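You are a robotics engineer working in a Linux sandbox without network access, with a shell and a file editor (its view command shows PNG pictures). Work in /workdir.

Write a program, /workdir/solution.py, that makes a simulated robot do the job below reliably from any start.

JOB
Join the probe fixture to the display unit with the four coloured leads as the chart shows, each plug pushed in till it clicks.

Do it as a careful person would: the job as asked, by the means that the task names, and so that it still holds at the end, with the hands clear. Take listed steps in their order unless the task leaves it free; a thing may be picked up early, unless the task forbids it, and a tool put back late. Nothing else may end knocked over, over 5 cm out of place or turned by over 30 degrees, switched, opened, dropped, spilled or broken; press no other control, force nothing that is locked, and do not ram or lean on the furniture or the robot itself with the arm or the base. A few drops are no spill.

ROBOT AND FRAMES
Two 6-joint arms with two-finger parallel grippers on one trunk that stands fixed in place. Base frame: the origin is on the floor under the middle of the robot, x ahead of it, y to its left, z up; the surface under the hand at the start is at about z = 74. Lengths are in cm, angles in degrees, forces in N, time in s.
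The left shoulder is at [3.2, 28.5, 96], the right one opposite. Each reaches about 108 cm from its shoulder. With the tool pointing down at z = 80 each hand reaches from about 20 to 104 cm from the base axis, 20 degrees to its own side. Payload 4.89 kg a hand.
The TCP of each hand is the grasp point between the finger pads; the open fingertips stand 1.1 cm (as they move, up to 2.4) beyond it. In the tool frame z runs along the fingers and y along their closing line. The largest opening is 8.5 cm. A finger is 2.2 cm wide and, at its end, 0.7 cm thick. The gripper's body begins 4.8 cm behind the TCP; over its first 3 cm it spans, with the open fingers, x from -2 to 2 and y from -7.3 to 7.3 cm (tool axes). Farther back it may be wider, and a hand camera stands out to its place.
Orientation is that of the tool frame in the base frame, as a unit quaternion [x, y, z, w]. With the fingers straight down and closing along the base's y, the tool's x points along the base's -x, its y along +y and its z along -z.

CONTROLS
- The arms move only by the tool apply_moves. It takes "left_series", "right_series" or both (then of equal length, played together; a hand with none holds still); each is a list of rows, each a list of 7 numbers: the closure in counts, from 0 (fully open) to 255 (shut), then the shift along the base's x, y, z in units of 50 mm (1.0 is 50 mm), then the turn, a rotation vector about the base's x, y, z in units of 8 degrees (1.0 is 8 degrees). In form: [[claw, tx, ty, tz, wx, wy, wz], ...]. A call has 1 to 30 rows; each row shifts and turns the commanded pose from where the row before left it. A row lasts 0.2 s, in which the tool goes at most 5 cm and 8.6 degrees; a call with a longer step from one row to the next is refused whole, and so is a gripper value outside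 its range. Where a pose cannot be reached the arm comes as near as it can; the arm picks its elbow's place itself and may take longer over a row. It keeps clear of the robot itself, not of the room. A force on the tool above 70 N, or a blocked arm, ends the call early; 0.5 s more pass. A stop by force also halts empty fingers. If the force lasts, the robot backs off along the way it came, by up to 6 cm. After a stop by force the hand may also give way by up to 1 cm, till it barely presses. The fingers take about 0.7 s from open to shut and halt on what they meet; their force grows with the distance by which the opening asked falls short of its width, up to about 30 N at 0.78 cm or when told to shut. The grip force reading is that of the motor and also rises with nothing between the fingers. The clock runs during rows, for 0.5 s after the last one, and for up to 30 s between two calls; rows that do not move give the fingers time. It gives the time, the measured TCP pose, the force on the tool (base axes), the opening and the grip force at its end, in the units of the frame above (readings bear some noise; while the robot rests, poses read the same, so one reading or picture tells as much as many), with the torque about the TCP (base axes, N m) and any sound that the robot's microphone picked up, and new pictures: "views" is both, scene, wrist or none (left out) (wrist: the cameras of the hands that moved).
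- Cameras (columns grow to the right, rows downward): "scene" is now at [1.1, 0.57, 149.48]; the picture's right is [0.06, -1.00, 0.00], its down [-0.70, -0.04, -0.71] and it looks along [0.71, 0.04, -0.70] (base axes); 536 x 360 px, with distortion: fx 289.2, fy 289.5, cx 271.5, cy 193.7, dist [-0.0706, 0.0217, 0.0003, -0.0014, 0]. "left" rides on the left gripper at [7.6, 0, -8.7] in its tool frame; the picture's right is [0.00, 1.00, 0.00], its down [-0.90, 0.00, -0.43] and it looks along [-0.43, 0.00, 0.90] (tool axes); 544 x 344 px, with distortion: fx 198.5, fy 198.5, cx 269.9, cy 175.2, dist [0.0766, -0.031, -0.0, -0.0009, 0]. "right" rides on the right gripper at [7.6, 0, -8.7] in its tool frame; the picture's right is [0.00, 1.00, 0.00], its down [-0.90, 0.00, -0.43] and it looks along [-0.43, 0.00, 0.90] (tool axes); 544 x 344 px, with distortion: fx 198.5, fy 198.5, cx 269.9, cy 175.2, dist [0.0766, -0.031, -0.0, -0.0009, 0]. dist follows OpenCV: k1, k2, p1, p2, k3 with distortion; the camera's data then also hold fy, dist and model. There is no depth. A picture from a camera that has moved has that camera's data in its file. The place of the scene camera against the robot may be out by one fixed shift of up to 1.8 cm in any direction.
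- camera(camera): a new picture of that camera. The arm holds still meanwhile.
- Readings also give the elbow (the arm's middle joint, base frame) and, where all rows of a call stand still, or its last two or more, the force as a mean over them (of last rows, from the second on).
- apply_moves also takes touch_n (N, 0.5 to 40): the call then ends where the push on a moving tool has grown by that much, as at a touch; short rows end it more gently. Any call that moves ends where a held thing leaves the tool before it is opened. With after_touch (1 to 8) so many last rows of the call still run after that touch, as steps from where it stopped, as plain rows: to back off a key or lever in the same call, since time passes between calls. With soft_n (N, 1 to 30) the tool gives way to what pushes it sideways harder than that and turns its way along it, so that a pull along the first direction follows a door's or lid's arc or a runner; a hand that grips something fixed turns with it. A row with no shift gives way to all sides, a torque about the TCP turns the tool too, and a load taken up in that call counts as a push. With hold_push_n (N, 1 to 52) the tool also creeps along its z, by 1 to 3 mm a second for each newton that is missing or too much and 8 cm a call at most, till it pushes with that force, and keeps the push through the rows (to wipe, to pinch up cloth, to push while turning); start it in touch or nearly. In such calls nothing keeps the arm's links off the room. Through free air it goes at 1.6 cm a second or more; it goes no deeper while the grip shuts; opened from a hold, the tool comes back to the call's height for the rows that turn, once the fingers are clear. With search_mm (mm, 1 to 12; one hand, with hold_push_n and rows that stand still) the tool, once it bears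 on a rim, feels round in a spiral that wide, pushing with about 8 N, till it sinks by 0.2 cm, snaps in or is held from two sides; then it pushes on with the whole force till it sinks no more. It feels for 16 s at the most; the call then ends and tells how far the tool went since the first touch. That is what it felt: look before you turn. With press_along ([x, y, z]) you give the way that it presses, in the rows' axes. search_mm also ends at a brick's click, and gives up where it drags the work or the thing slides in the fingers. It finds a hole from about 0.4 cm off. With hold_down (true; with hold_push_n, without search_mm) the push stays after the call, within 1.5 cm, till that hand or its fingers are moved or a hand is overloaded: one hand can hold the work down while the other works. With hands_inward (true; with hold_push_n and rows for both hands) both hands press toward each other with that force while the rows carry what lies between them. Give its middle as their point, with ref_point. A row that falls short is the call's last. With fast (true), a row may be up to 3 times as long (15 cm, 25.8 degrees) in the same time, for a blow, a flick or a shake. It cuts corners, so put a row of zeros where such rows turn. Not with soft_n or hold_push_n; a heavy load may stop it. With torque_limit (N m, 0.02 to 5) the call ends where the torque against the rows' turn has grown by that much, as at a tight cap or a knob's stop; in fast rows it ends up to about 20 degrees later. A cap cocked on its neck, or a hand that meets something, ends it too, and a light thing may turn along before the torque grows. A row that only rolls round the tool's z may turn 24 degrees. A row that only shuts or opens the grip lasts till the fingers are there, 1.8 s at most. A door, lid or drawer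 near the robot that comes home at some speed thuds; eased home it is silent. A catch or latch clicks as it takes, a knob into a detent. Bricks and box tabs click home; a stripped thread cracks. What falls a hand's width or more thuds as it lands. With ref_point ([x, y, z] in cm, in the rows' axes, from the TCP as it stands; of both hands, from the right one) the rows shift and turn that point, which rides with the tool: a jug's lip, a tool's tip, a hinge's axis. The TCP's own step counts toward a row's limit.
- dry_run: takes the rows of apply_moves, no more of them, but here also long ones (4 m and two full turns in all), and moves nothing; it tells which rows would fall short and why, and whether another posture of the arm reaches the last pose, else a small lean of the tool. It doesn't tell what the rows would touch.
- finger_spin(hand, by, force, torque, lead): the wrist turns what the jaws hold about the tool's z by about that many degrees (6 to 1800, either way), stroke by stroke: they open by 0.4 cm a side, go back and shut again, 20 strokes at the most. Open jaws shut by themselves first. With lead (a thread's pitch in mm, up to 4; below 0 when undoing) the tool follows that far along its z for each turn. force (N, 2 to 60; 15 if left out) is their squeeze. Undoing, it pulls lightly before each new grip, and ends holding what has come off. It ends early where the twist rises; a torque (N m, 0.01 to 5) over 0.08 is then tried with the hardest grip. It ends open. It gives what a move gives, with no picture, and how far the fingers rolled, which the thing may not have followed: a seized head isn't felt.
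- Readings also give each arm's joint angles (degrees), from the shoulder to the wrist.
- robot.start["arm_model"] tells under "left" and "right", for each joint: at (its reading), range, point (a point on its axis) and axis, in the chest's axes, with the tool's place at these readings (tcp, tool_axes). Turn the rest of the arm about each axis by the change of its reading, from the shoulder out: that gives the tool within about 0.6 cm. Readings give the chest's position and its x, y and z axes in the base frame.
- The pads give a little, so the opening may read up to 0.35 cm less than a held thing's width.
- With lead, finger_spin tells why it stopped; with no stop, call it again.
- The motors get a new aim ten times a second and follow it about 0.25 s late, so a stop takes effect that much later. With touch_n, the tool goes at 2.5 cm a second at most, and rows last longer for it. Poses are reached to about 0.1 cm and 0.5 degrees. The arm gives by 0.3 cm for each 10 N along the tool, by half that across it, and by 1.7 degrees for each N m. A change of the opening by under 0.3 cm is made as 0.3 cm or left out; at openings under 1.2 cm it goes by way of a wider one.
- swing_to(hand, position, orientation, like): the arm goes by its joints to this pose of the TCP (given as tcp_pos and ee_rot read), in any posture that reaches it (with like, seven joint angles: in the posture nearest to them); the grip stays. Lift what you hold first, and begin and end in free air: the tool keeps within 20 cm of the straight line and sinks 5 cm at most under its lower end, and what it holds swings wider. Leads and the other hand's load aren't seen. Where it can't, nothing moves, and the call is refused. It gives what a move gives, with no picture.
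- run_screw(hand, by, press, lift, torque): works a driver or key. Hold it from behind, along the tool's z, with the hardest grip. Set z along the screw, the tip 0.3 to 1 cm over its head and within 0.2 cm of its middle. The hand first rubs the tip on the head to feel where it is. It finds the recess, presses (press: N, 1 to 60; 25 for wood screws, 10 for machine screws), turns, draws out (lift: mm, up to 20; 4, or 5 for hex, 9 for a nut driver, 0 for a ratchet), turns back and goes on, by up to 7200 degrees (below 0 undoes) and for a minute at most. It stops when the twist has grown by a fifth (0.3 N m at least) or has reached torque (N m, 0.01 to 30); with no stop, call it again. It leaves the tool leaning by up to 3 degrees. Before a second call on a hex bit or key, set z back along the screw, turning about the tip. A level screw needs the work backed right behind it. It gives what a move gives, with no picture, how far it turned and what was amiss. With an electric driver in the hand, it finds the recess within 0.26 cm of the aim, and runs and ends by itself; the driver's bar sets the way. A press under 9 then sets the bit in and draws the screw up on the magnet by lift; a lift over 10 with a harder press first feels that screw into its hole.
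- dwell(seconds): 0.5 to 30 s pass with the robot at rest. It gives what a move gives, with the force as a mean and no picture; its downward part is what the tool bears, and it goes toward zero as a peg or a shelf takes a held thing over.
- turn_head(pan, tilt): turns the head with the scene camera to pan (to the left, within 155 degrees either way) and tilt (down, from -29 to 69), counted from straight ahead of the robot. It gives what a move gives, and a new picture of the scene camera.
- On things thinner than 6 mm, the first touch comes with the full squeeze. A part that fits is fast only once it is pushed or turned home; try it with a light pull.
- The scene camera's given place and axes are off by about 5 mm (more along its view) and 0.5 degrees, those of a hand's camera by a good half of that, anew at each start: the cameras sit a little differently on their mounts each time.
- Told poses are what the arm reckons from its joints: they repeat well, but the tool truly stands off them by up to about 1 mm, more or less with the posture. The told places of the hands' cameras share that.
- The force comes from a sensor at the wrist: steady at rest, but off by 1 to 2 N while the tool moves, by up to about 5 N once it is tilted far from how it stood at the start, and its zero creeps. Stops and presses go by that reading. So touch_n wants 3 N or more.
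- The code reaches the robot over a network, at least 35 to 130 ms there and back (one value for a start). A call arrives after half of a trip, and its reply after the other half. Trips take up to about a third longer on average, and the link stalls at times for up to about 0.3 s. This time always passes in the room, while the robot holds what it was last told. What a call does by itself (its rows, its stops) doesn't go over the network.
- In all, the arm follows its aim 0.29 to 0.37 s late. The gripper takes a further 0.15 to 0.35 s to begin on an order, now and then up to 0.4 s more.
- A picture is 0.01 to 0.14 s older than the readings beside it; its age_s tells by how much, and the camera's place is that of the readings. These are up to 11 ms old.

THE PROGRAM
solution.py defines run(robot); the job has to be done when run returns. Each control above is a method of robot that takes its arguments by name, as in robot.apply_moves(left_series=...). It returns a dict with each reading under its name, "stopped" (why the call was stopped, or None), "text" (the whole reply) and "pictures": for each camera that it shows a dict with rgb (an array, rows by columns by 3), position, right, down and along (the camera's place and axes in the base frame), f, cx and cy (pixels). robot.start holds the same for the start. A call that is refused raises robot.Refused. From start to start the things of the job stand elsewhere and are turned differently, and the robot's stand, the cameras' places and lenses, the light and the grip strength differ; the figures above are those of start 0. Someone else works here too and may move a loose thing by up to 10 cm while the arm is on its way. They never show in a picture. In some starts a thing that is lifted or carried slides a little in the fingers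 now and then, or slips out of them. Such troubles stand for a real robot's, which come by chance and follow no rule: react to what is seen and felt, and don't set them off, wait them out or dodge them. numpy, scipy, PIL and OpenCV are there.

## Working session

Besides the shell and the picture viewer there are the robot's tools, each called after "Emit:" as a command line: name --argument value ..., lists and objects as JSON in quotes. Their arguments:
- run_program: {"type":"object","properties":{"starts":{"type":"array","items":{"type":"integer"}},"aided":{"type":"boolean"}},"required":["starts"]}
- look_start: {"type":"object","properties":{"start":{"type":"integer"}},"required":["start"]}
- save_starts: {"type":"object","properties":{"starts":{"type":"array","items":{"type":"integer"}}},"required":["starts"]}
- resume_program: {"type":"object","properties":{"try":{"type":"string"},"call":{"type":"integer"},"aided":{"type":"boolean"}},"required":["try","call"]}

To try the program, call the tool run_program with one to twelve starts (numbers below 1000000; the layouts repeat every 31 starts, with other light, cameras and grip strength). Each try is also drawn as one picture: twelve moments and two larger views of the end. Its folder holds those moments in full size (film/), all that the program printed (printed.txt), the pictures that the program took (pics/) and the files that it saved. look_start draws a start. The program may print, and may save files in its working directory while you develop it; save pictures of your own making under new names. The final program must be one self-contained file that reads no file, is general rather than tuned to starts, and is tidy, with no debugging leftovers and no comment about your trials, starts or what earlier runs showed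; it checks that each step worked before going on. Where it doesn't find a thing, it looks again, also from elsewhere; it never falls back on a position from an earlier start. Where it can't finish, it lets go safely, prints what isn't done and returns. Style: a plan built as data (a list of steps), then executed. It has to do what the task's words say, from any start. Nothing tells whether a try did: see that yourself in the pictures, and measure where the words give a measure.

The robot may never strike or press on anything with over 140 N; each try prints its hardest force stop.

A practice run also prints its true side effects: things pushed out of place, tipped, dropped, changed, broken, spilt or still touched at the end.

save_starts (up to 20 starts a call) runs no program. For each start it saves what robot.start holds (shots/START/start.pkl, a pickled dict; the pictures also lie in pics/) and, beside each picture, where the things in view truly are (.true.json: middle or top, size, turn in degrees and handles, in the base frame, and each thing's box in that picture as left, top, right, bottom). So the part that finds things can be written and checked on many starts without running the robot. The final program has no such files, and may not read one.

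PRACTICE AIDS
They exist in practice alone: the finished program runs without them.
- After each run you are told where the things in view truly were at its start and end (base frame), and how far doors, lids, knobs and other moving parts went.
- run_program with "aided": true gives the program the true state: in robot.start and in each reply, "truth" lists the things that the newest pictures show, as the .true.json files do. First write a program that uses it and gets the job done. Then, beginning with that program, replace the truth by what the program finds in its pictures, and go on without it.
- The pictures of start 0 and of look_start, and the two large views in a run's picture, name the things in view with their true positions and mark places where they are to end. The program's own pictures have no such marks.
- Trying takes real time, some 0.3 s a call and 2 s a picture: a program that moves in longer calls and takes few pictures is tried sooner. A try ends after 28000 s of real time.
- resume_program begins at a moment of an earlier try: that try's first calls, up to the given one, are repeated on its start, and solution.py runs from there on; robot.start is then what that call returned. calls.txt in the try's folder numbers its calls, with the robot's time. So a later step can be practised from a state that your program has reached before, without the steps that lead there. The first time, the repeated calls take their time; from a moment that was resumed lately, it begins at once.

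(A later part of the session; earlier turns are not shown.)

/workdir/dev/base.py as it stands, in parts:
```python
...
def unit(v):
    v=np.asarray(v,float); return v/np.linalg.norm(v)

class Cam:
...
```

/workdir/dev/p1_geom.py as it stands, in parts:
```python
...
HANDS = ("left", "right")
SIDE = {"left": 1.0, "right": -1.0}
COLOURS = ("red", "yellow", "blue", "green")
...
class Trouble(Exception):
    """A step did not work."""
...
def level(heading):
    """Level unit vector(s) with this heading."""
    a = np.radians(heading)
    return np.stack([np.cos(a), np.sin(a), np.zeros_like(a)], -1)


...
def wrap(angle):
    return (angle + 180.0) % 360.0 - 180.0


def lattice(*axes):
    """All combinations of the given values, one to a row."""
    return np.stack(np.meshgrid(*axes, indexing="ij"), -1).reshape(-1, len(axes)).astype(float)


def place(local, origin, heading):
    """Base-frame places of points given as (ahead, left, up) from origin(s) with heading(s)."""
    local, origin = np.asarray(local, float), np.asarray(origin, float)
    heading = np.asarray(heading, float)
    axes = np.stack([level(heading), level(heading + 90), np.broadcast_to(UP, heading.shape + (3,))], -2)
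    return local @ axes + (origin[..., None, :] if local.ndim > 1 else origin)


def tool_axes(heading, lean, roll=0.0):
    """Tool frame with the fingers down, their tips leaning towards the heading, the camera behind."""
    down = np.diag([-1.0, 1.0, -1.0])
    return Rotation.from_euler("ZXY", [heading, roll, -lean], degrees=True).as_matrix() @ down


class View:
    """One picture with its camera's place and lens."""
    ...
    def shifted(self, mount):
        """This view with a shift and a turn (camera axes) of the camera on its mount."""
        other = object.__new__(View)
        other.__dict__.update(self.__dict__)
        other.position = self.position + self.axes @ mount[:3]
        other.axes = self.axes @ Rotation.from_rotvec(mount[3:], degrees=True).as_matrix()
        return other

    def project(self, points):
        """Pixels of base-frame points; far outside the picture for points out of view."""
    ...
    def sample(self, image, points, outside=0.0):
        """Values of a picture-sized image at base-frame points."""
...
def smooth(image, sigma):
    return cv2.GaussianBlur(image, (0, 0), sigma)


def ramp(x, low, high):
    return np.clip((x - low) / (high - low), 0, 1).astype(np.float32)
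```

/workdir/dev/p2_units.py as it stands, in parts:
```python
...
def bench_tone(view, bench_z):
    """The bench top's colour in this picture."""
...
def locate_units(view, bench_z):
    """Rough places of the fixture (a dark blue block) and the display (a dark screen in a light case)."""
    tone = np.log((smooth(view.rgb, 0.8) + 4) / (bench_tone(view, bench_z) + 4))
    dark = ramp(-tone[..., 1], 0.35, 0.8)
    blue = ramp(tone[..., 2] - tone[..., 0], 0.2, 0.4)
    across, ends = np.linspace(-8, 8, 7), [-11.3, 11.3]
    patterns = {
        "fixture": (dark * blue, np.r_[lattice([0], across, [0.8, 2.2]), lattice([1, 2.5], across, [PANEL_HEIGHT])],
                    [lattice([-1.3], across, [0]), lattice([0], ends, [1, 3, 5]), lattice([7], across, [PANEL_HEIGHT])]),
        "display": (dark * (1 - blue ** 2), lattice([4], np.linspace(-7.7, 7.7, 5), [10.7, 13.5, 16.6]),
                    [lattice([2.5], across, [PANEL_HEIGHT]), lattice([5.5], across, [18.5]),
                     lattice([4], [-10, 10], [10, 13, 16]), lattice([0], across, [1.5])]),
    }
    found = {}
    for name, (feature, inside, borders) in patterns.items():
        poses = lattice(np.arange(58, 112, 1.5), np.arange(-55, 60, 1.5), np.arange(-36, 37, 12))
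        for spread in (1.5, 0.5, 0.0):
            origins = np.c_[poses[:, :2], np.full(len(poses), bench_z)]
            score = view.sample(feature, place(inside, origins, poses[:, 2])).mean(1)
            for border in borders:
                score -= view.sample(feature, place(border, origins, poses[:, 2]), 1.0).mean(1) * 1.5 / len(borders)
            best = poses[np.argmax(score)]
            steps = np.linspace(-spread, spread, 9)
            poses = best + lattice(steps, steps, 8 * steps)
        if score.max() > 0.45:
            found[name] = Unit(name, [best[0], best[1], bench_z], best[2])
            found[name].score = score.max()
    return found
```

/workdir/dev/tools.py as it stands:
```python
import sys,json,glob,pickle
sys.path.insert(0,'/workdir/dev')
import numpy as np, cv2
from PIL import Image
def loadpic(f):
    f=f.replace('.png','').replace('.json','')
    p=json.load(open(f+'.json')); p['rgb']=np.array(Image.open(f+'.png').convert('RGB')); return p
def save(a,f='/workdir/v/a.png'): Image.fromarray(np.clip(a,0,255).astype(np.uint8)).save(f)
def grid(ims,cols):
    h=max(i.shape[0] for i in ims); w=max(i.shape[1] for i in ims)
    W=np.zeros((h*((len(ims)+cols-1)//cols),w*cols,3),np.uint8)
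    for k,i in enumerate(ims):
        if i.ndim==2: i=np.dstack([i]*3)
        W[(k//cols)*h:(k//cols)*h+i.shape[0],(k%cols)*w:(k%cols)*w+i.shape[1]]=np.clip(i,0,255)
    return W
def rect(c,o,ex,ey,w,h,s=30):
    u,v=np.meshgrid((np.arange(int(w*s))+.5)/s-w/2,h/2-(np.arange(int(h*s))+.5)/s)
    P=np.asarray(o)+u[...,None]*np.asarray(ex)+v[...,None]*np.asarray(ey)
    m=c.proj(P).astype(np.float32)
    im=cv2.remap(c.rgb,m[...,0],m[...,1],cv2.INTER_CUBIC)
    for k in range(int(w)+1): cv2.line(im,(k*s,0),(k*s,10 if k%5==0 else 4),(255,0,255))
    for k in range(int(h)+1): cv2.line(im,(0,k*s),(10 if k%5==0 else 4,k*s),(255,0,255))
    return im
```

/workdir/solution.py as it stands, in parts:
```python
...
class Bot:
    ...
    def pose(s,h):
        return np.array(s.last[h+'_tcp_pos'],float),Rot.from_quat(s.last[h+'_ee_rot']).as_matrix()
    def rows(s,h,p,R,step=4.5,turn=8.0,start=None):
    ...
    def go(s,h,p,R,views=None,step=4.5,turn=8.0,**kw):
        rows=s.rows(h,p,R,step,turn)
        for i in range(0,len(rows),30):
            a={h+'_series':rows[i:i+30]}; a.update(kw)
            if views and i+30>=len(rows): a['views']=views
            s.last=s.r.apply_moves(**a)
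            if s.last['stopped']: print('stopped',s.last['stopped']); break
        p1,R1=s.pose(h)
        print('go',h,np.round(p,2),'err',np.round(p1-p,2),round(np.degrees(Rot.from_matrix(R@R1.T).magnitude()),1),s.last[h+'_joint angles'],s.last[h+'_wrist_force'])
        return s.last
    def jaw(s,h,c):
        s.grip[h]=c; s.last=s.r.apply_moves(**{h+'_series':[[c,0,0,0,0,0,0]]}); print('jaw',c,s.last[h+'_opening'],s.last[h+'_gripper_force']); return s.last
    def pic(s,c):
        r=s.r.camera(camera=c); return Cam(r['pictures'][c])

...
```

```bash
cd /workdir; sed -i 's/np.arange(-36, 37, 12)/np.arange(-48, 49, 12)/' dev/p2_units.py; cat > dev/p3_motion.py <<'EOF'


# ---------------------------------------------------------------- moving the hands

HOLD = 2.14     # from the TCP to where a held plug's axis crosses the pads
LEAN = 20.0     # of the tool while it holds a plug
CAMERA_PLACE, CAMERA_TILT = np.array([7.6, 0.0, -8.7]), 25.5


class Pose(namedtuple("Pose", "point heading lean roll", defaults=(LEAN, 0.0))):
    """A hand's pose: its hold point between the fingertips, and the angles of tool_axes."""

    @property
    def axes(self):
        return tool_axes(self.heading, self.lean, self.roll)

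    @property
    def tcp(self):
        return self.point - HOLD * self.axes[:, 2]

    def moved(self, ahead=0.0, left=0.0, up=0.0):
        return self._replace(point=place([ahead, left, up], self.point, self.heading))

    def blend(self, other, share):
        return Pose(*(a + (b - a) * share for a, b in zip(self, other)))


def looking_at(target, heading, lean, distance):
    """The pose whose hand camera has the target in the middle of its picture."""
    axes = tool_axes(heading, lean)
    camera = target - distance * tool_axes(heading, lean + CAMERA_TILT)[:, 2]
    return Pose(camera + axes @ ([0, 0, HOLD] - CAMERA_PLACE), heading, lean)


def closure_for(opening):
    return int(np.clip(round(255 - 30 * opening), 0, 255))


class Hands:
    """Both arms with their cameras: moves them from pose to pose and keeps the latest readings."""

    def __init__(self, robot):
        self.robot, self.reading = robot, robot.start
        self.closure = {hand: closure_for(self.opening(hand)) for hand in HANDS}
        self.mount = {hand: np.zeros(6) for hand in HANDS}
        self.aim = {}
        for hand in HANDS:
            self.aim[hand] = self.pose(hand)

    def opening(self, hand):
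        return self.reading[hand + "_opening"]

    def force(self, hand):
        return np.array(self.reading[hand + "_wrist_force"], float)

    def pose(self, hand):
        axes = Rotation.from_quat(self.reading[hand + "_ee_rot"]).as_matrix()
        heading, roll, lean = Rotation.from_matrix(axes @ np.diag([-1.0, 1.0, -1.0])).as_euler("ZXY", degrees=True)
        if hand in self.aim:
            heading = self.aim[hand].heading + wrap(heading - self.aim[hand].heading)
        return Pose(np.array(self.reading[hand + "_tcp_pos"], float) + HOLD * axes[:, 2], heading, -lean, roll)

    def row(self, hand, start, end):
        turn = Rotation.from_matrix(end.axes @ start.axes.T).as_rotvec(degrees=True)
        return [self.closure[hand], *((end.tcp - start.tcp) / 5).tolist(), *(turn / 8).tolist()]

    def series(self, routes, stride, rest=0):
        """Rows that take each hand through its poses, the hands keeping pace leg by leg."""
        rows, now = {hand: [] for hand in routes}, dict(self.aim)
        for leg in range(max(map(len, routes.values()))):
            ends = {hand: route[min(leg, len(route) - 1)] for hand, route in routes.items()}
            count = 1
            for hand, end in ends.items():
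                turn = np.linalg.norm(np.subtract(end[1:], now[hand][1:]))
                count = max(count, int(np.ceil(max(np.linalg.norm(end.point - now[hand].point) / stride, turn / 7))))
            for hand, end in ends.items():
                poses = [now[hand].blend(end, k / count) for k in range(count + 1)]
                rows[hand] += [self.row(hand, a, b) for a, b in zip(poses, poses[1:])]
                now[hand] = end
        return {hand: rows[hand] + [self.row(hand, now[hand], now[hand])] * rest for hand in routes}

    def play(self, routes, stride=4.0, rest=0, **options):
        """Moves along the routes; returns why the move was stopped, or None."""
        rows = self.series(routes, stride, rest)
        stopped = None
        for first in range(0, len(next(iter(rows.values()))), 30):
            self.reading = self.robot.apply_moves(
                **{hand + "_series": series[first:first + 30] for hand, series in rows.items()}, **options)
            stopped = self.reading["stopped"]
            if stopped:
                break
        for hand, route in routes.items():
            self.aim[hand] = route[-1]
            if stopped or "out of reach" in self.reading["text"]:
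                self.aim[hand] = self.pose(hand)
        return stopped

    def move(self, hand, *poses, stride=4.0):
        self.move_together({hand: poses}, stride)

    def move_together(self, routes, stride=4.0):
        """Moves through free air and checks that the hands arrived."""
        for _ in range(3):
            stopped = self.play(routes, stride)
            if stopped:
                raise Trouble("a move was stopped: " + stopped)
            routes = {hand: route[-1:] for hand, route in routes.items()}
            astray = [hand for hand, (end,) in routes.items()
                      if np.linalg.norm(self.pose(hand).point - end.point) > 0.25
                      or np.abs(np.subtract(self.pose(hand)[1:], end[1:])).max() > 1.5]
            if not astray:
                return
            for hand in astray:
                self.aim[hand] = self.pose(hand)
        raise Trouble(f"the {astray[0]} hand did not reach its pose")

    def grip(self, hand, opening):
        self.closure[hand] = closure_for(opening)
        self.play({hand: [self.aim[hand]]})

    def look(self, camera):
        self.reading = self.robot.camera(camera=camera)
        view = View(self.reading["pictures"][camera])
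        return view.shifted(self.mount[camera]) if camera in self.mount else view
EOF
cat > dev/ex4.py <<'EOF'

def run(robot):
    h=Hands(robot)
    h.move_together({s:[Pose(np.array([36,42*SIDE[s],98.]),0,0)] for s in HANDS})
    v=h.look('scene'); print(sorted(h.reading.keys()))
    units=locate_units(v,74)
    for n,u in units.items(): print(n,u.origin,u.heading)
    h.move('left',Pose(np.array([52,10,92.]),90,0))
    h.move('right',looking_at(np.array([52,10,101.]),90,64.5,27))
    for w in (8.5,2.4,1.5):
        h.grip('left',w); h.look('right')
    h.move('left',Pose(np.array([52,10,92.]),0,0))
    h.look('right')
EOF
cat dev/p1_geom.py dev/p2_units.py dev/p3_motion.py dev/ex4.py > solution.py
```

```text
(no output)
```

Emit:
run_program --starts '[0]'

```text
start 0: the program ran to its end; ended at 18 s after 12 calls; force stops 0; side effects: none; picture: runs/006_start0/film.png
truly, at the start (base frame, cm): red lead middle [72.3, -10.7, 74.4]; red plug middle [78.6, 18.1, 74.7], turned -15.0 degrees; red plug middle [66.0, -39.6, 74.7], turned 168.0 degrees; yellow lead middle [64.3, 12.4, 74.5]; yellow plug middle [64.5, 41.6, 74.7], turned 176.0 degrees; yellow plug middle [65.6, -17.0, 74.7], turned -2.0 degrees; blue lead middle [75.7, 0.2, 74.3]; blue plug middle [80.5, 29.2, 74.7], turned 168.0 degrees; blue plug middle [71.4, -29.0, 74.7], turned -9.0 degrees; green lead middle [65.1, 5.2, 74.3]; green plug middle [70.6, 33.9, 74.7], turned 170.0 degrees; green plug middle [59.2, -23.5, 74.7], turned 171.0 degrees
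truly, at the end (base frame, cm): red lead middle [72.3, -10.7, 74.4]; red plug middle [78.6, 18.1, 74.7], turned -15.0 degrees; red plug middle [66.0, -39.6, 74.7], turned 168.0 degrees; yellow lead middle [64.3, 12.4, 74.5]; yellow plug middle [64.5, 41.6, 74.7], turned 176.0 degrees; yellow plug middle [65.6, -17.0, 74.7], turned -2.0 degrees; blue lead middle [75.7, 0.2, 74.3]; blue plug middle [80.5, 29.2, 74.7], turned 168.0 degrees; blue plug middle [71.4, -29.0, 74.7], turned -9.0 degrees; green lead middle [65.1, 5.2, 74.3]; green plug middle [70.6, 33.9, 74.7], turned 170.0 degrees; green plug middle [59.2, -23.5, 74.7], turned 171.0 degrees; display unit middle [83.5, -12.5, 83.2], turned -90.0 degrees; probe fixture middle [92.8, 12.4, 81.3], turned -82.0 degrees
['pictures', 'stopped', 'taken', 'text']
fixture [83.375 11.25  74.   ] 7.0
display [ 77.375 -13.     74.   ] 0.0
```

```bash
cd /workdir; R=$(ls -d runs/* | tail -1); ls $R/pics | grep png | tr '\n' ' '; python3 - <<EOF
import sys; sys.path.insert(0,'/workdir/dev')
from tools import *; from base import *
fs=sorted(glob.glob('/workdir/$R/pics/*_right.png'))[1:]
ims=[]
for f in fs:
    c=Cam(loadpic(f)); c.pos[2]-=0.3
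    ims.append(rect(c,[52,10,104],[1,0,0],[0,0,1.],24,30,18))
im=np.array(Image.open(sorted(glob.glob('/workdir/$R/pics/*_scene.png'))[-1]).convert('RGB'))
save(np.vstack([grid(ims,4),np.pad(im,((0,0),(0,432*4-536),(0,0)))]))
EOF
```

```text
000_left.png 000_right.png 000_scene.png 002_scene.png 007_right.png 009_right.png 011_right.png 014_right.png 
```

View /workdir/v/a.png

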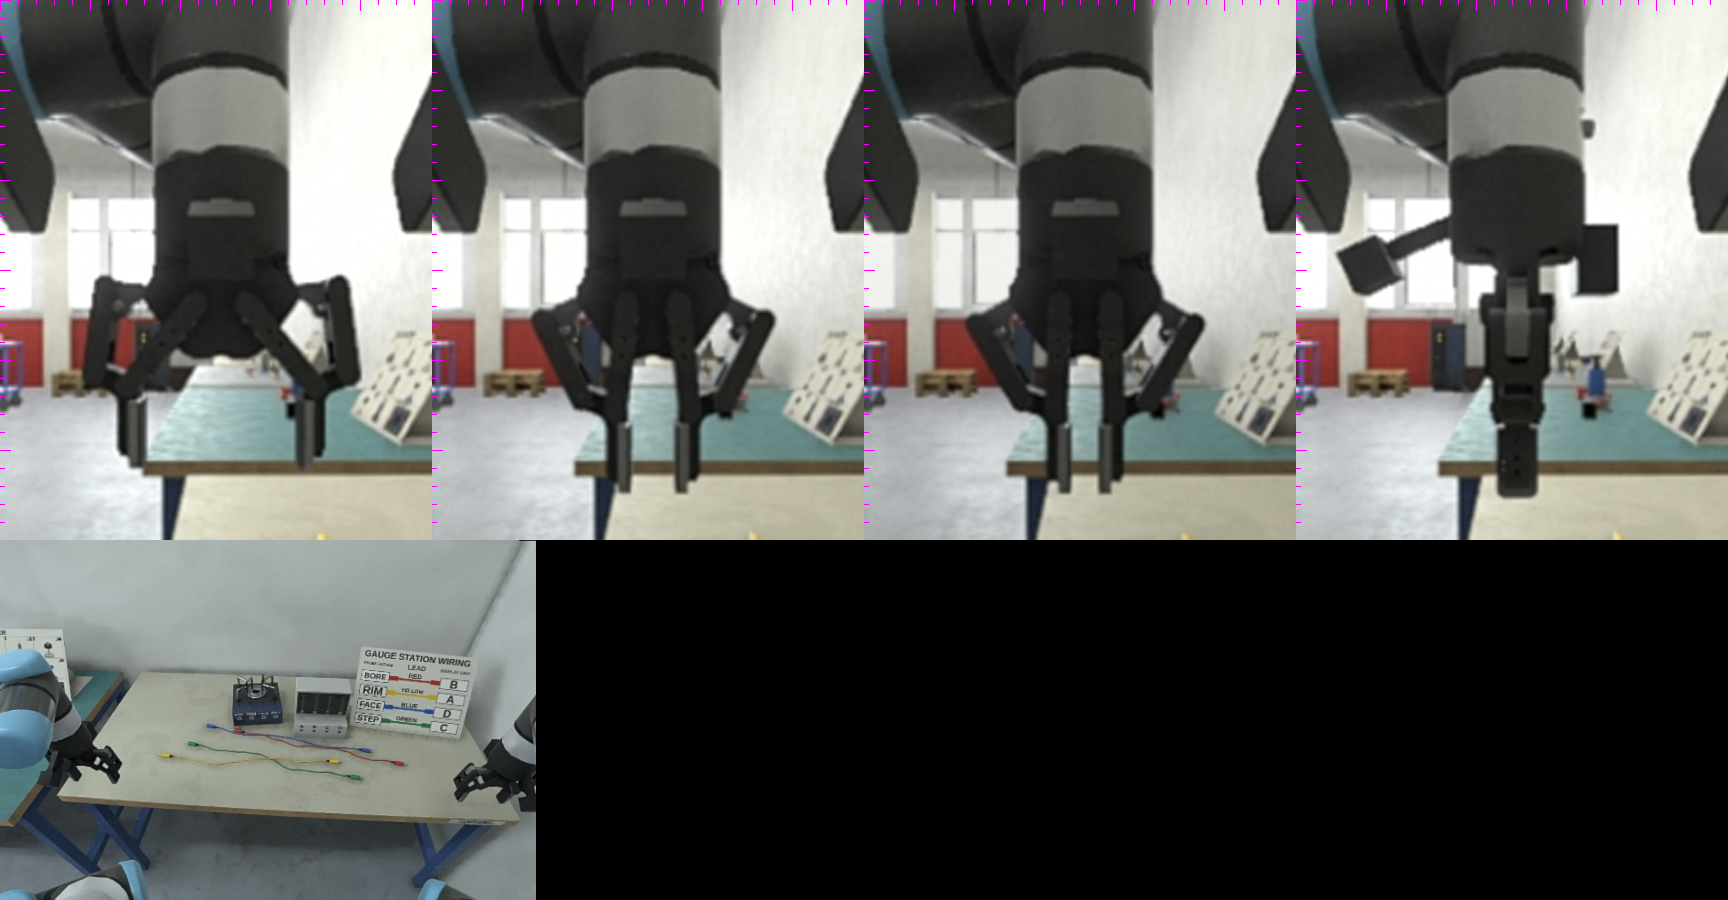

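```bash
cd /workdir; python3 - <<'EOF'
import sys; sys.path.insert(0,'/workdir/dev')
from tools import *; from base import *
ims=[]
a=np.radians(-7); f=np.array([np.cos(a),np.sin(a),0]); ex=np.array([np.sin(a),-np.cos(a),0])
for t,fn in ((27,'004_start0/pics/047_right'),(27,'006_start0/pics/002_scene')):
    c=Cam(loadpic('/workdir/runs/'+fn)); up=np.array([0,0,1.])*np.cos(np.radians(t))+f*np.sin(np.radians(t))
    if 'right' in fn: c.pos[2]-=0.6
    o=np.array([91.6,-46.6,74])-9.65*f
    ims.append(rect(c,o+15*up,ex,up,48,34,16))
save(grid(ims,2))
EOF
```

```text
(no output)
```

View /workdir/v/a.png

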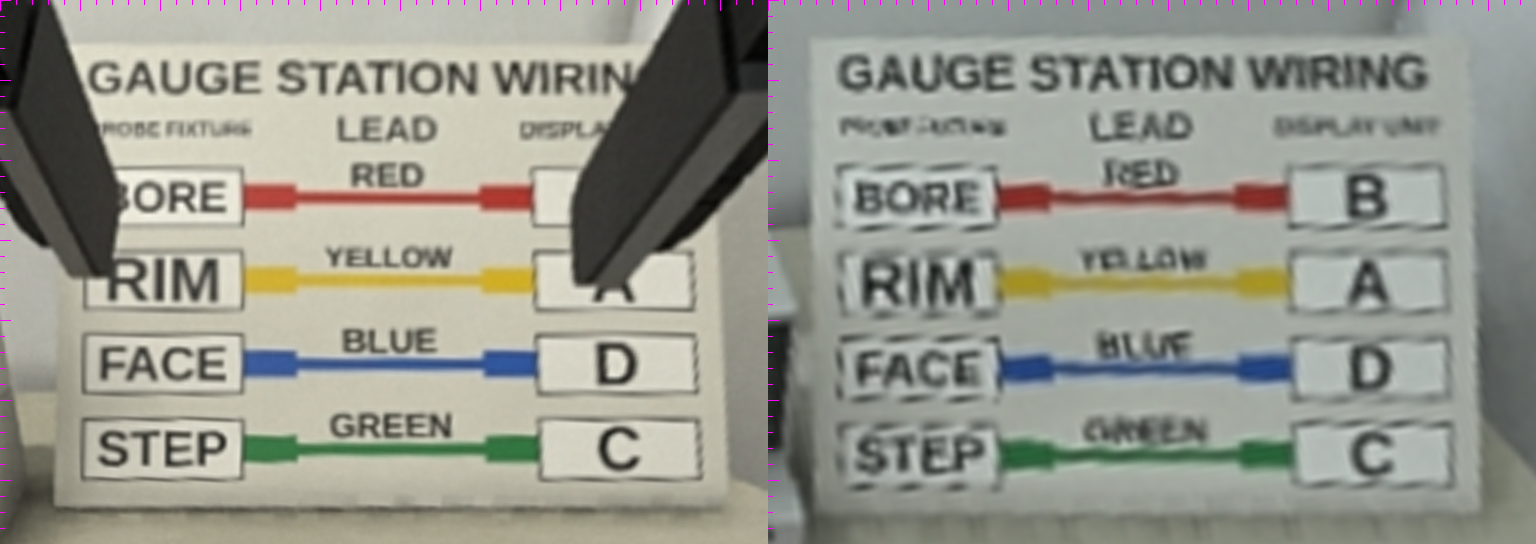

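```bash
cd /workdir; cat > dev/t2.py <<'EOF'
import sys,time; sys.path.insert(0,'/workdir/dev')
from tools import *
exec(open('/workdir/dev/p1_geom.py').read()); exec(open('/workdir/dev/p2_units.py').read())
D={c:[] for c in COLOURS}; B=[]
for s in range(16):
    d=pickle.load(open(f'/workdir/shots/{s}/start.pkl','rb'))
    for cam in ['left','right']:
        v=View(d['pictures'][cam]); b=bench_tone(v,74); B.append(b)
        tone=np.log((v.rgb+4)/(b+4))
        for t in json.load(open(f'/workdir/shots/{s}/pics/000_{cam}.true.json'))['things']:
            if 'plug' in t['name']:
                c=t['name'].split()[0]; p=v.project(t['centre']).round().astype(int)
                if not(6<p[0]<538 and 6<p[1]<195): continue
                w=tone[p[1]-5:p[1]+6,p[0]-5:p[0]+6].reshape(-1,3); ch=np.ptp(w,axis=1); k=np.argsort(-ch)[:16]
                D[c].append(np.median(w[k],0))
print(np.percentile(B,[0,50,100],axis=0).round())
for c in COLOURS:
    a=np.array(D[c]); f=np.c_[a[:,0]-a[:,1],a[:,2]-a[:,1],a.max(1)]
    print(c,len(a)); print(np.percentile(f,[0,10,50,90,100],axis=0).T.round(2))
EOF
python3 dev/t2.py
```

```text
[[137. 134. 115.]
 [168. 164. 147.]
 [228. 222. 206.]]
red 33
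[[ 0.72  0.78  0.87  0.98  0.99]
 [-0.05 -0.03 -0.01  0.02  0.04]
 [-0.26 -0.25 -0.1  -0.02 -0.  ]]
yellow 60
[[ 0.02  0.12  0.14  0.15  0.15]
 [-1.32 -1.19 -0.99 -0.85 -0.77]
 [-0.03  0.06  0.16  0.25  0.3 ]]
blue 36
[[-0.52 -0.48 -0.39 -0.31 -0.28]
 [ 0.54  0.58  0.63  0.67  0.71]
 [-0.37 -0.14 -0.03  0.06  0.14]]
green 59
[[-0.77 -0.72 -0.62 -0.54 -0.46]
 [-0.42 -0.4  -0.35 -0.29 -0.27]
 [-0.6  -0.49 -0.32 -0.26 -0.2 ]]
```

```bash
cd /workdir; cat > dev/p2_units.py <<'EOF'


# ---------------------------------------------------------------- colours

# Each lead's colour against the bench top, as logarithms of red/green and of blue/green.
CHROMA = {"red": (0.87, 0.0), "yellow": (0.14, -1.0), "blue": (-0.4, 0.63), "green": (-0.62, -0.35)}


def bench_colour(view):
    """The bench top's colour in this picture: the commonest of the light, slightly warm colours."""
    spots = lattice(np.arange(45, 100, 0.7), np.arange(-55, 65, 0.7), [BENCH_Z])
    seen = view.sample(smooth(view.rgb, 1.0), spots, -1e3)
    seen = seen[seen.min(1) > 0]
    if len(seen) < 100:
        seen = view.rgb.reshape(-1, 3)
    seen = seen[seen.sum(1) >= 0.65 * np.percentile(seen.sum(1), 85)]
    warmth = (seen[:, 1] + 8) / (seen[:, 2] + 8)
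    return np.median(seen[warmth >= np.percentile(warmth, 40)], 0)


def tones(view, blur=0.0):
    """Logarithm of each pixel's colour against the bench top's."""
    rgb = smooth(view.rgb, blur) if blur else view.rgb
    return np.log((rgb + 6) / (bench_colour(view) + 6)).astype(np.float32)


def colour_share(tone, colour):
    """How much of this lead colour each pixel shows, about 1 on a plug."""
    a, b = CHROMA[colour]
    red, blue = tone[..., 0] - tone[..., 1], tone[..., 2] - tone[..., 1]
    along, across = (a * red + b * blue) / (a * a + b * b), np.abs(a * blue - b * red) / (a * a + b * b)
    return np.maximum(along, 0) * ramp(across - 0.3 * along, 0.25, 0.05) * ramp(tone.max(-1), -1.7, -1.3)


# ---------------------------------------------------------------- the units and the chart

CHART_TILT = 27.0
CHART_ROWS = 3.6 + 5.35 * np.arange(4)
# Outlines as boxes: (ahead from, to), half width, (up from, to).
OUTLINES = {
    "fixture": [((0, 20), 9.5, (0, PANEL_HEIGHT)), ((2, 19), 8.5, (0, 14.7))],
    "display": [((0, 13), 9.5, (0, PANEL_HEIGHT)), ((3.8, 13), 9.5, (0, 18.5))],
    "chart": [((0.51 * up - 0.5, 19.3), 21.0, (0, up + 4.5)) for up in np.arange(0, 23, 4.5)],
}


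class Thing:
    """A unit or the chart: origin at the foot of its front's middle, heading into it."""

    def __init__(self, name, origin, heading):
        self.name, self.origin, self.heading = name, np.array(origin, float), float(heading)

    def point(self, local):
        return place(local, self.origin, self.heading)

    def local(self, points):
        return (np.asarray(points) - self.origin) @ np.array([level(self.heading), level(self.heading + 90), UP]).T

    def sockets(self):
        return self.point([[0, offset, SOCKET_HEIGHT] for offset in SOCKET_OFFSETS])

    def distance(self, points):
        """From the points to the thing's outline; below 0 inside it."""
        local = self.local(points)
        nearest = np.full(local.shape[:-1], np.inf)
        for ahead, half_width, up in OUTLINES[self.name]:
            outside = np.maximum([ahead[0], -half_width, up[0] - 9] - local, local - [ahead[1], half_width, up[1]])
            nearest = np.minimum(nearest, np.linalg.norm(np.maximum(outside, 0), axis=-1) + np.minimum(outside.max(-1), 0))
        return nearest


def on_chart(left, up):
    """Points of the leaning chart's face, as (ahead, left, up) from its foot."""
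    grid = lattice(left, up)
    tilt = np.radians(CHART_TILT)
    return np.c_[grid[:, 1] * np.sin(tilt), grid[:, 0], grid[:, 1] * np.cos(tilt)]


def locate(view, name, near=None):
    """A thing's rough place: where its pattern of marked and unmarked spots best fits the picture."""
    tone = tones(view, 0.8)
    dark, blue = ramp(-tone[..., 1], 0.35, 0.8), ramp(tone[..., 2] - tone[..., 0], 0.2, 0.4)
    across = np.linspace(-8, 8, 7)
    if name == "fixture":
        mark, inside = dark * blue, np.r_[lattice([0], across, [0.8, 2.2]), lattice([1, 3.5], across, [PANEL_HEIGHT])]
        borders = [lattice([-1.3], across, [0]), lattice([0], [-11.3, 11.3], [1, 3, 5]),
                   lattice([7], across, [PANEL_HEIGHT])]
    elif name == "display":
        mark, inside = dark * (1 - blue ** 2), lattice([4], np.linspace(-7.7, 7.7, 5), [9.7, 13.0, 16.6])
        borders = [lattice([2], across, [PANEL_HEIGHT]), lattice([5.5], across, [18.5]),
                   lattice([4], [-10, 10], [10, 13, 16]), lattice([0], across, [1.5])]
    else:
        mark = np.minimum(1.3 * sum(colour_share(tone, colour) for colour in COLOURS), 1)
        inside = on_chart([-8.4, -7.5, -6.5, 0, 6.5, 7.5, 8.4], CHART_ROWS)
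        borders = [on_chart([-7.5, 7.5], np.r_[CHART_ROWS - 1.7, CHART_ROWS + 1.7]), on_chart([-10, 10], CHART_ROWS)]
    if near:
        poses = [*near.origin[:2], near.heading] + lattice(np.arange(-5, 5.1), np.arange(-5, 5.1), np.arange(-15, 16, 5))
    else:
        poses = lattice(np.arange(58, 112, 1.2), np.arange(-65, 65, 1.2), np.arange(-48, 49, 12))
    for spread in (1.5, 0.4, 0.0):
        origins = np.c_[poses[:, :2], np.full(len(poses), BENCH_Z)]
        score = view.sample(mark, place(inside, origins, poses[:, 2])).mean(1)
        for border in borders:
            score -= view.sample(mark, place(border, origins, poses[:, 2]), 1.0).mean(1) * 1.5 / len(borders)
        best = poses[np.argmax(score)]
        steps = np.linspace(-spread, spread, 9)
        poses = best + lattice(steps, steps, 8 * steps)
    note("locate", name, best, score.max())
    return Thing(name, [best[0], best[1], BENCH_Z], best[2]) if score.max() > 0.4 else None


def panel_grid(thing, left, up):
    """Base-frame points of a unit's front, laid out like a picture of it."""
    return thing.point(lattice([0], left, up)).reshape(len(left), len(up), 3).transpose(1, 0, 2)


def find_sockets(view, unit, reach):
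    """Pixels of the unit's four socket holes, sought within `reach` of their places, or None."""
    step = 0.08
    left = np.arange(SOCKET_OFFSETS[0] + reach + 1, SOCKET_OFFSETS[-1] - reach - 1, -step)
    grid = panel_grid(unit, left, SOCKET_HEIGHT + np.arange(reach + 1, -reach - 1, -step))
    grey = view.sample(view.rgb.mean(-1), grid)
    light = np.log(smooth(grey, 0.1 / step) + 10)
    turns = np.radians(np.arange(0, 360, 30))
    ring = np.min([np.roll(light, np.round(0.68 / step * np.array([np.sin(a), np.cos(a)])).astype(int), (0, 1))
                   for a in turns], 0)
    depth = smooth(ring - light, 0.08 / step)
    peaks = np.argwhere((depth == cv2.dilate(depth, np.ones((11, 11)))) & (depth > 0.08))
    peaks = peaks[np.argsort(-depth[tuple(peaks.T)])[:14]]
    rows = []
    for four in itertools.combinations(peaks[np.argsort(peaks[:, 1])], 4):
        gaps = np.diff(four, axis=0) * step
        uneven = np.abs(gaps[0] - 2 * gaps[1] + gaps[2]).max()
        if uneven < 0.4 and np.abs(gaps - [0, SOCKET_PITCH]).max() < 1.1 and np.ptp(gaps, axis=0).max() < 0.9:
            rows.append((depth[tuple(np.transpose(four))].min(), four))
    if not rows:
        return None
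    cells = np.indices(grey.shape).transpose(1, 2, 0)
    holes = []
    for centre in max(rows, key=lambda row: row[0])[1]:
        for _ in range(4):
            radius = np.linalg.norm(cells - centre, axis=-1) * step
            rim = np.median(grey[(radius > 0.6) & (radius < 0.72)])
            core = np.median(grey[radius < 0.25])
            weight = ramp((rim - grey) / max(rim - core, 1.0), 0.3, 0.7) * (radius < 0.65) + 1e-9 * (radius < 0.65)
            centre = np.tensordot(weight, cells, 2) / weight.sum()
        holes.append(view.project(np.tensordot(weight, grid, 2) / weight.sum()))
    return np.array(holes)


def fit_unit(unit, sightings, bench_z, bench_doubt):
    """The unit's place and the camera's error on its mount, from (view, hole pixels) pairs."""
    def errors(x):
        sockets = Thing(unit.name, x[:3], x[3]).sockets()
        seen = [(view.shifted(x[4:]).project(sockets) - holes).ravel() / 0.3 for view, holes in sightings]
        return np.r_[np.concatenate(seen), (x[2] - bench_z) / bench_doubt, x[4:7] / 0.3, x[7:] / 0.35]

    fit = least_squares(errors, np.r_[unit.origin, unit.heading, np.zeros(6)], loss="soft_l1", f_scale=2.0)
    misfit = 0.3 * np.abs(fit.fun[:8 * len(sightings)]).reshape(-1, 8).max(1)
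    return Thing(unit.name, fit.x[:3], fit.x[3]), fit.x[4:], misfit
EOF
cat >> dev/p3_motion.py <<'EOF'


def hand_outline(opening):
    """Points on the outside of a hand, its camera and its wrist, in tool axes from the hold point."""
    half = opening / 2
    tip = 2.43 - HOLD - 0.018 * opening ** 2
    sections = np.array([(0, 1.1, half + 0.75), (0.7, 1.1, half + 1.35), (3.9, 1.1, half + 1.4), (4.4, 1.5, half + 3.2),
                         (9.4, 2.0, 6.5 + 0.2 * half), (11.0, 2.0, 6.0 + 0.3 * half), (12.5, 3.8, 4.0), (22, 4.0, 4.0),
                         (23, 6.0, 6.0), (30, 6.0, 6.0)])
    heights = np.union1d(sections[:, 0], np.arange(0, 30, 1.5))
    widths = [np.interp(heights, sections[:, 0], sections[:, k]) for k in (1, 2)]
    rim = [(x, y) for x in (-1, 0, 1) for y in (-1, -0.5, 0, 0.5, 1) if abs(x) == 1 or abs(y) == 1]
    body = [np.c_[x * widths[0], y * widths[1], tip - heights] for x, y in rim]
    return np.concatenate(body + [lattice([-5.6, 6.5, 10.0], [-1.9, 1.9], [-10.8, -14.4])])


def clearance(poses, opening, things):
    """The least distance from a hand in any of these poses to any of the things."""
    outline = hand_outline(opening)
    points = np.concatenate([pose.point + outline @ pose.axes.T for pose in poses])
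    return min(thing.distance(points).min() for thing in things)
EOF
python3 - <<'EOF'
s=open('/workdir/dev/p3_motion.py').read()
s=s.replace('''        self.reading = self.robot.camera(camera=camera)
        view = View(self.reading["pictures"][camera])
''','''        view = View(self.robot.camera(camera=camera)["pictures"][camera])
''')
open('/workdir/dev/p3_motion.py','w').write(s)
EOF
cat > dev/dbg.py <<'EOF'


import sys, time, pickle
_T = [None]
def note(*a):
    def f(x):
        if isinstance(x, Pose): return 'Pose(%s h%.1f l%.1f r%.1f)' % (np.round(x.point, 2), x.heading, x.lean, x.roll)
        if isinstance(x, (float, np.floating)): return '%.2f' % x
        if isinstance(x, np.ndarray): return np.array2string(np.round(x.astype(float), 2), suppress_small=True, max_line_width=200)
        return str(x)
    line = ' '.join(map(f, a))
    if _T[0] is None: print(line)
    else:
        with open('log.txt', 'a') as o: o.write('%s %s\n' % (_T[0](), line))
EOF
cat > dev/lib.py <<'EOF'
import sys; sys.path.insert(0,'/workdir/dev')
from tools import *
for _f in sorted(glob.glob('/workdir/dev/p[0-9]_*.py'))+['/workdir/dev/dbg.py']: exec(compile(open(_f).read(),_f,'exec'))
np.set_printoptions(precision=2,suppress=True,linewidth=200)
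def V(f): return View(loadpic(f))
EOF
cat > dev/t2.py <<'EOF'
from lib import *
v=V('/workdir/runs/006_start0/pics/002_scene')
for n in ['fixture','display','chart']:
    t=time.time(); u=locate(v,n); print(time.time()-t)
    if n=='chart': locate(V('/workdir/runs/004_start0/pics/047_right'),n,u)
    if n=='fixture': fs=['003_start0/pics/001_left']
    elif n=='display': fs=['003_start0/pics/008_right']
    else: continue
    S=[]
    for f in fs:
        w=V('/workdir/runs/'+f); h=find_sockets(w,u,4); print(h.ravel()); S.append((w,h))
    u2,m,e=fit_unit(u,S,74,0.05); print(u2.origin,u2.heading,m,e)
EOF
cd dev; python3 t2.py
```

```text
locate fixture [83.3  11.05  7.6 ] 0.91
0.48630714416503906
[314.51 163.74 279.82 166.79 246.6  169.59 214.43 172.35]
[82.72 11.05 73.99] 8.279343383535856 [ 0.    0.36 -0.23 -0.21 -0.03 -0.05] [0.07]
locate display [ 77.3  -13.05   0.  ] 1.00
0.26867032051086426
[323.5  175.46 289.31 175.33 255.29 175.14 221.13 175.01]
[ 77.18 -12.76  74.01] -0.3025748026185533 [ 0.   -0.29  0.19  0.17 -0.01 -0.02] [0.05]
locate chart [ 82.   -44.97  -6.8 ] 0.79
0.3419613838195801
locate chart [ 84.03 -46.45  -8.8 ] 0.48
```

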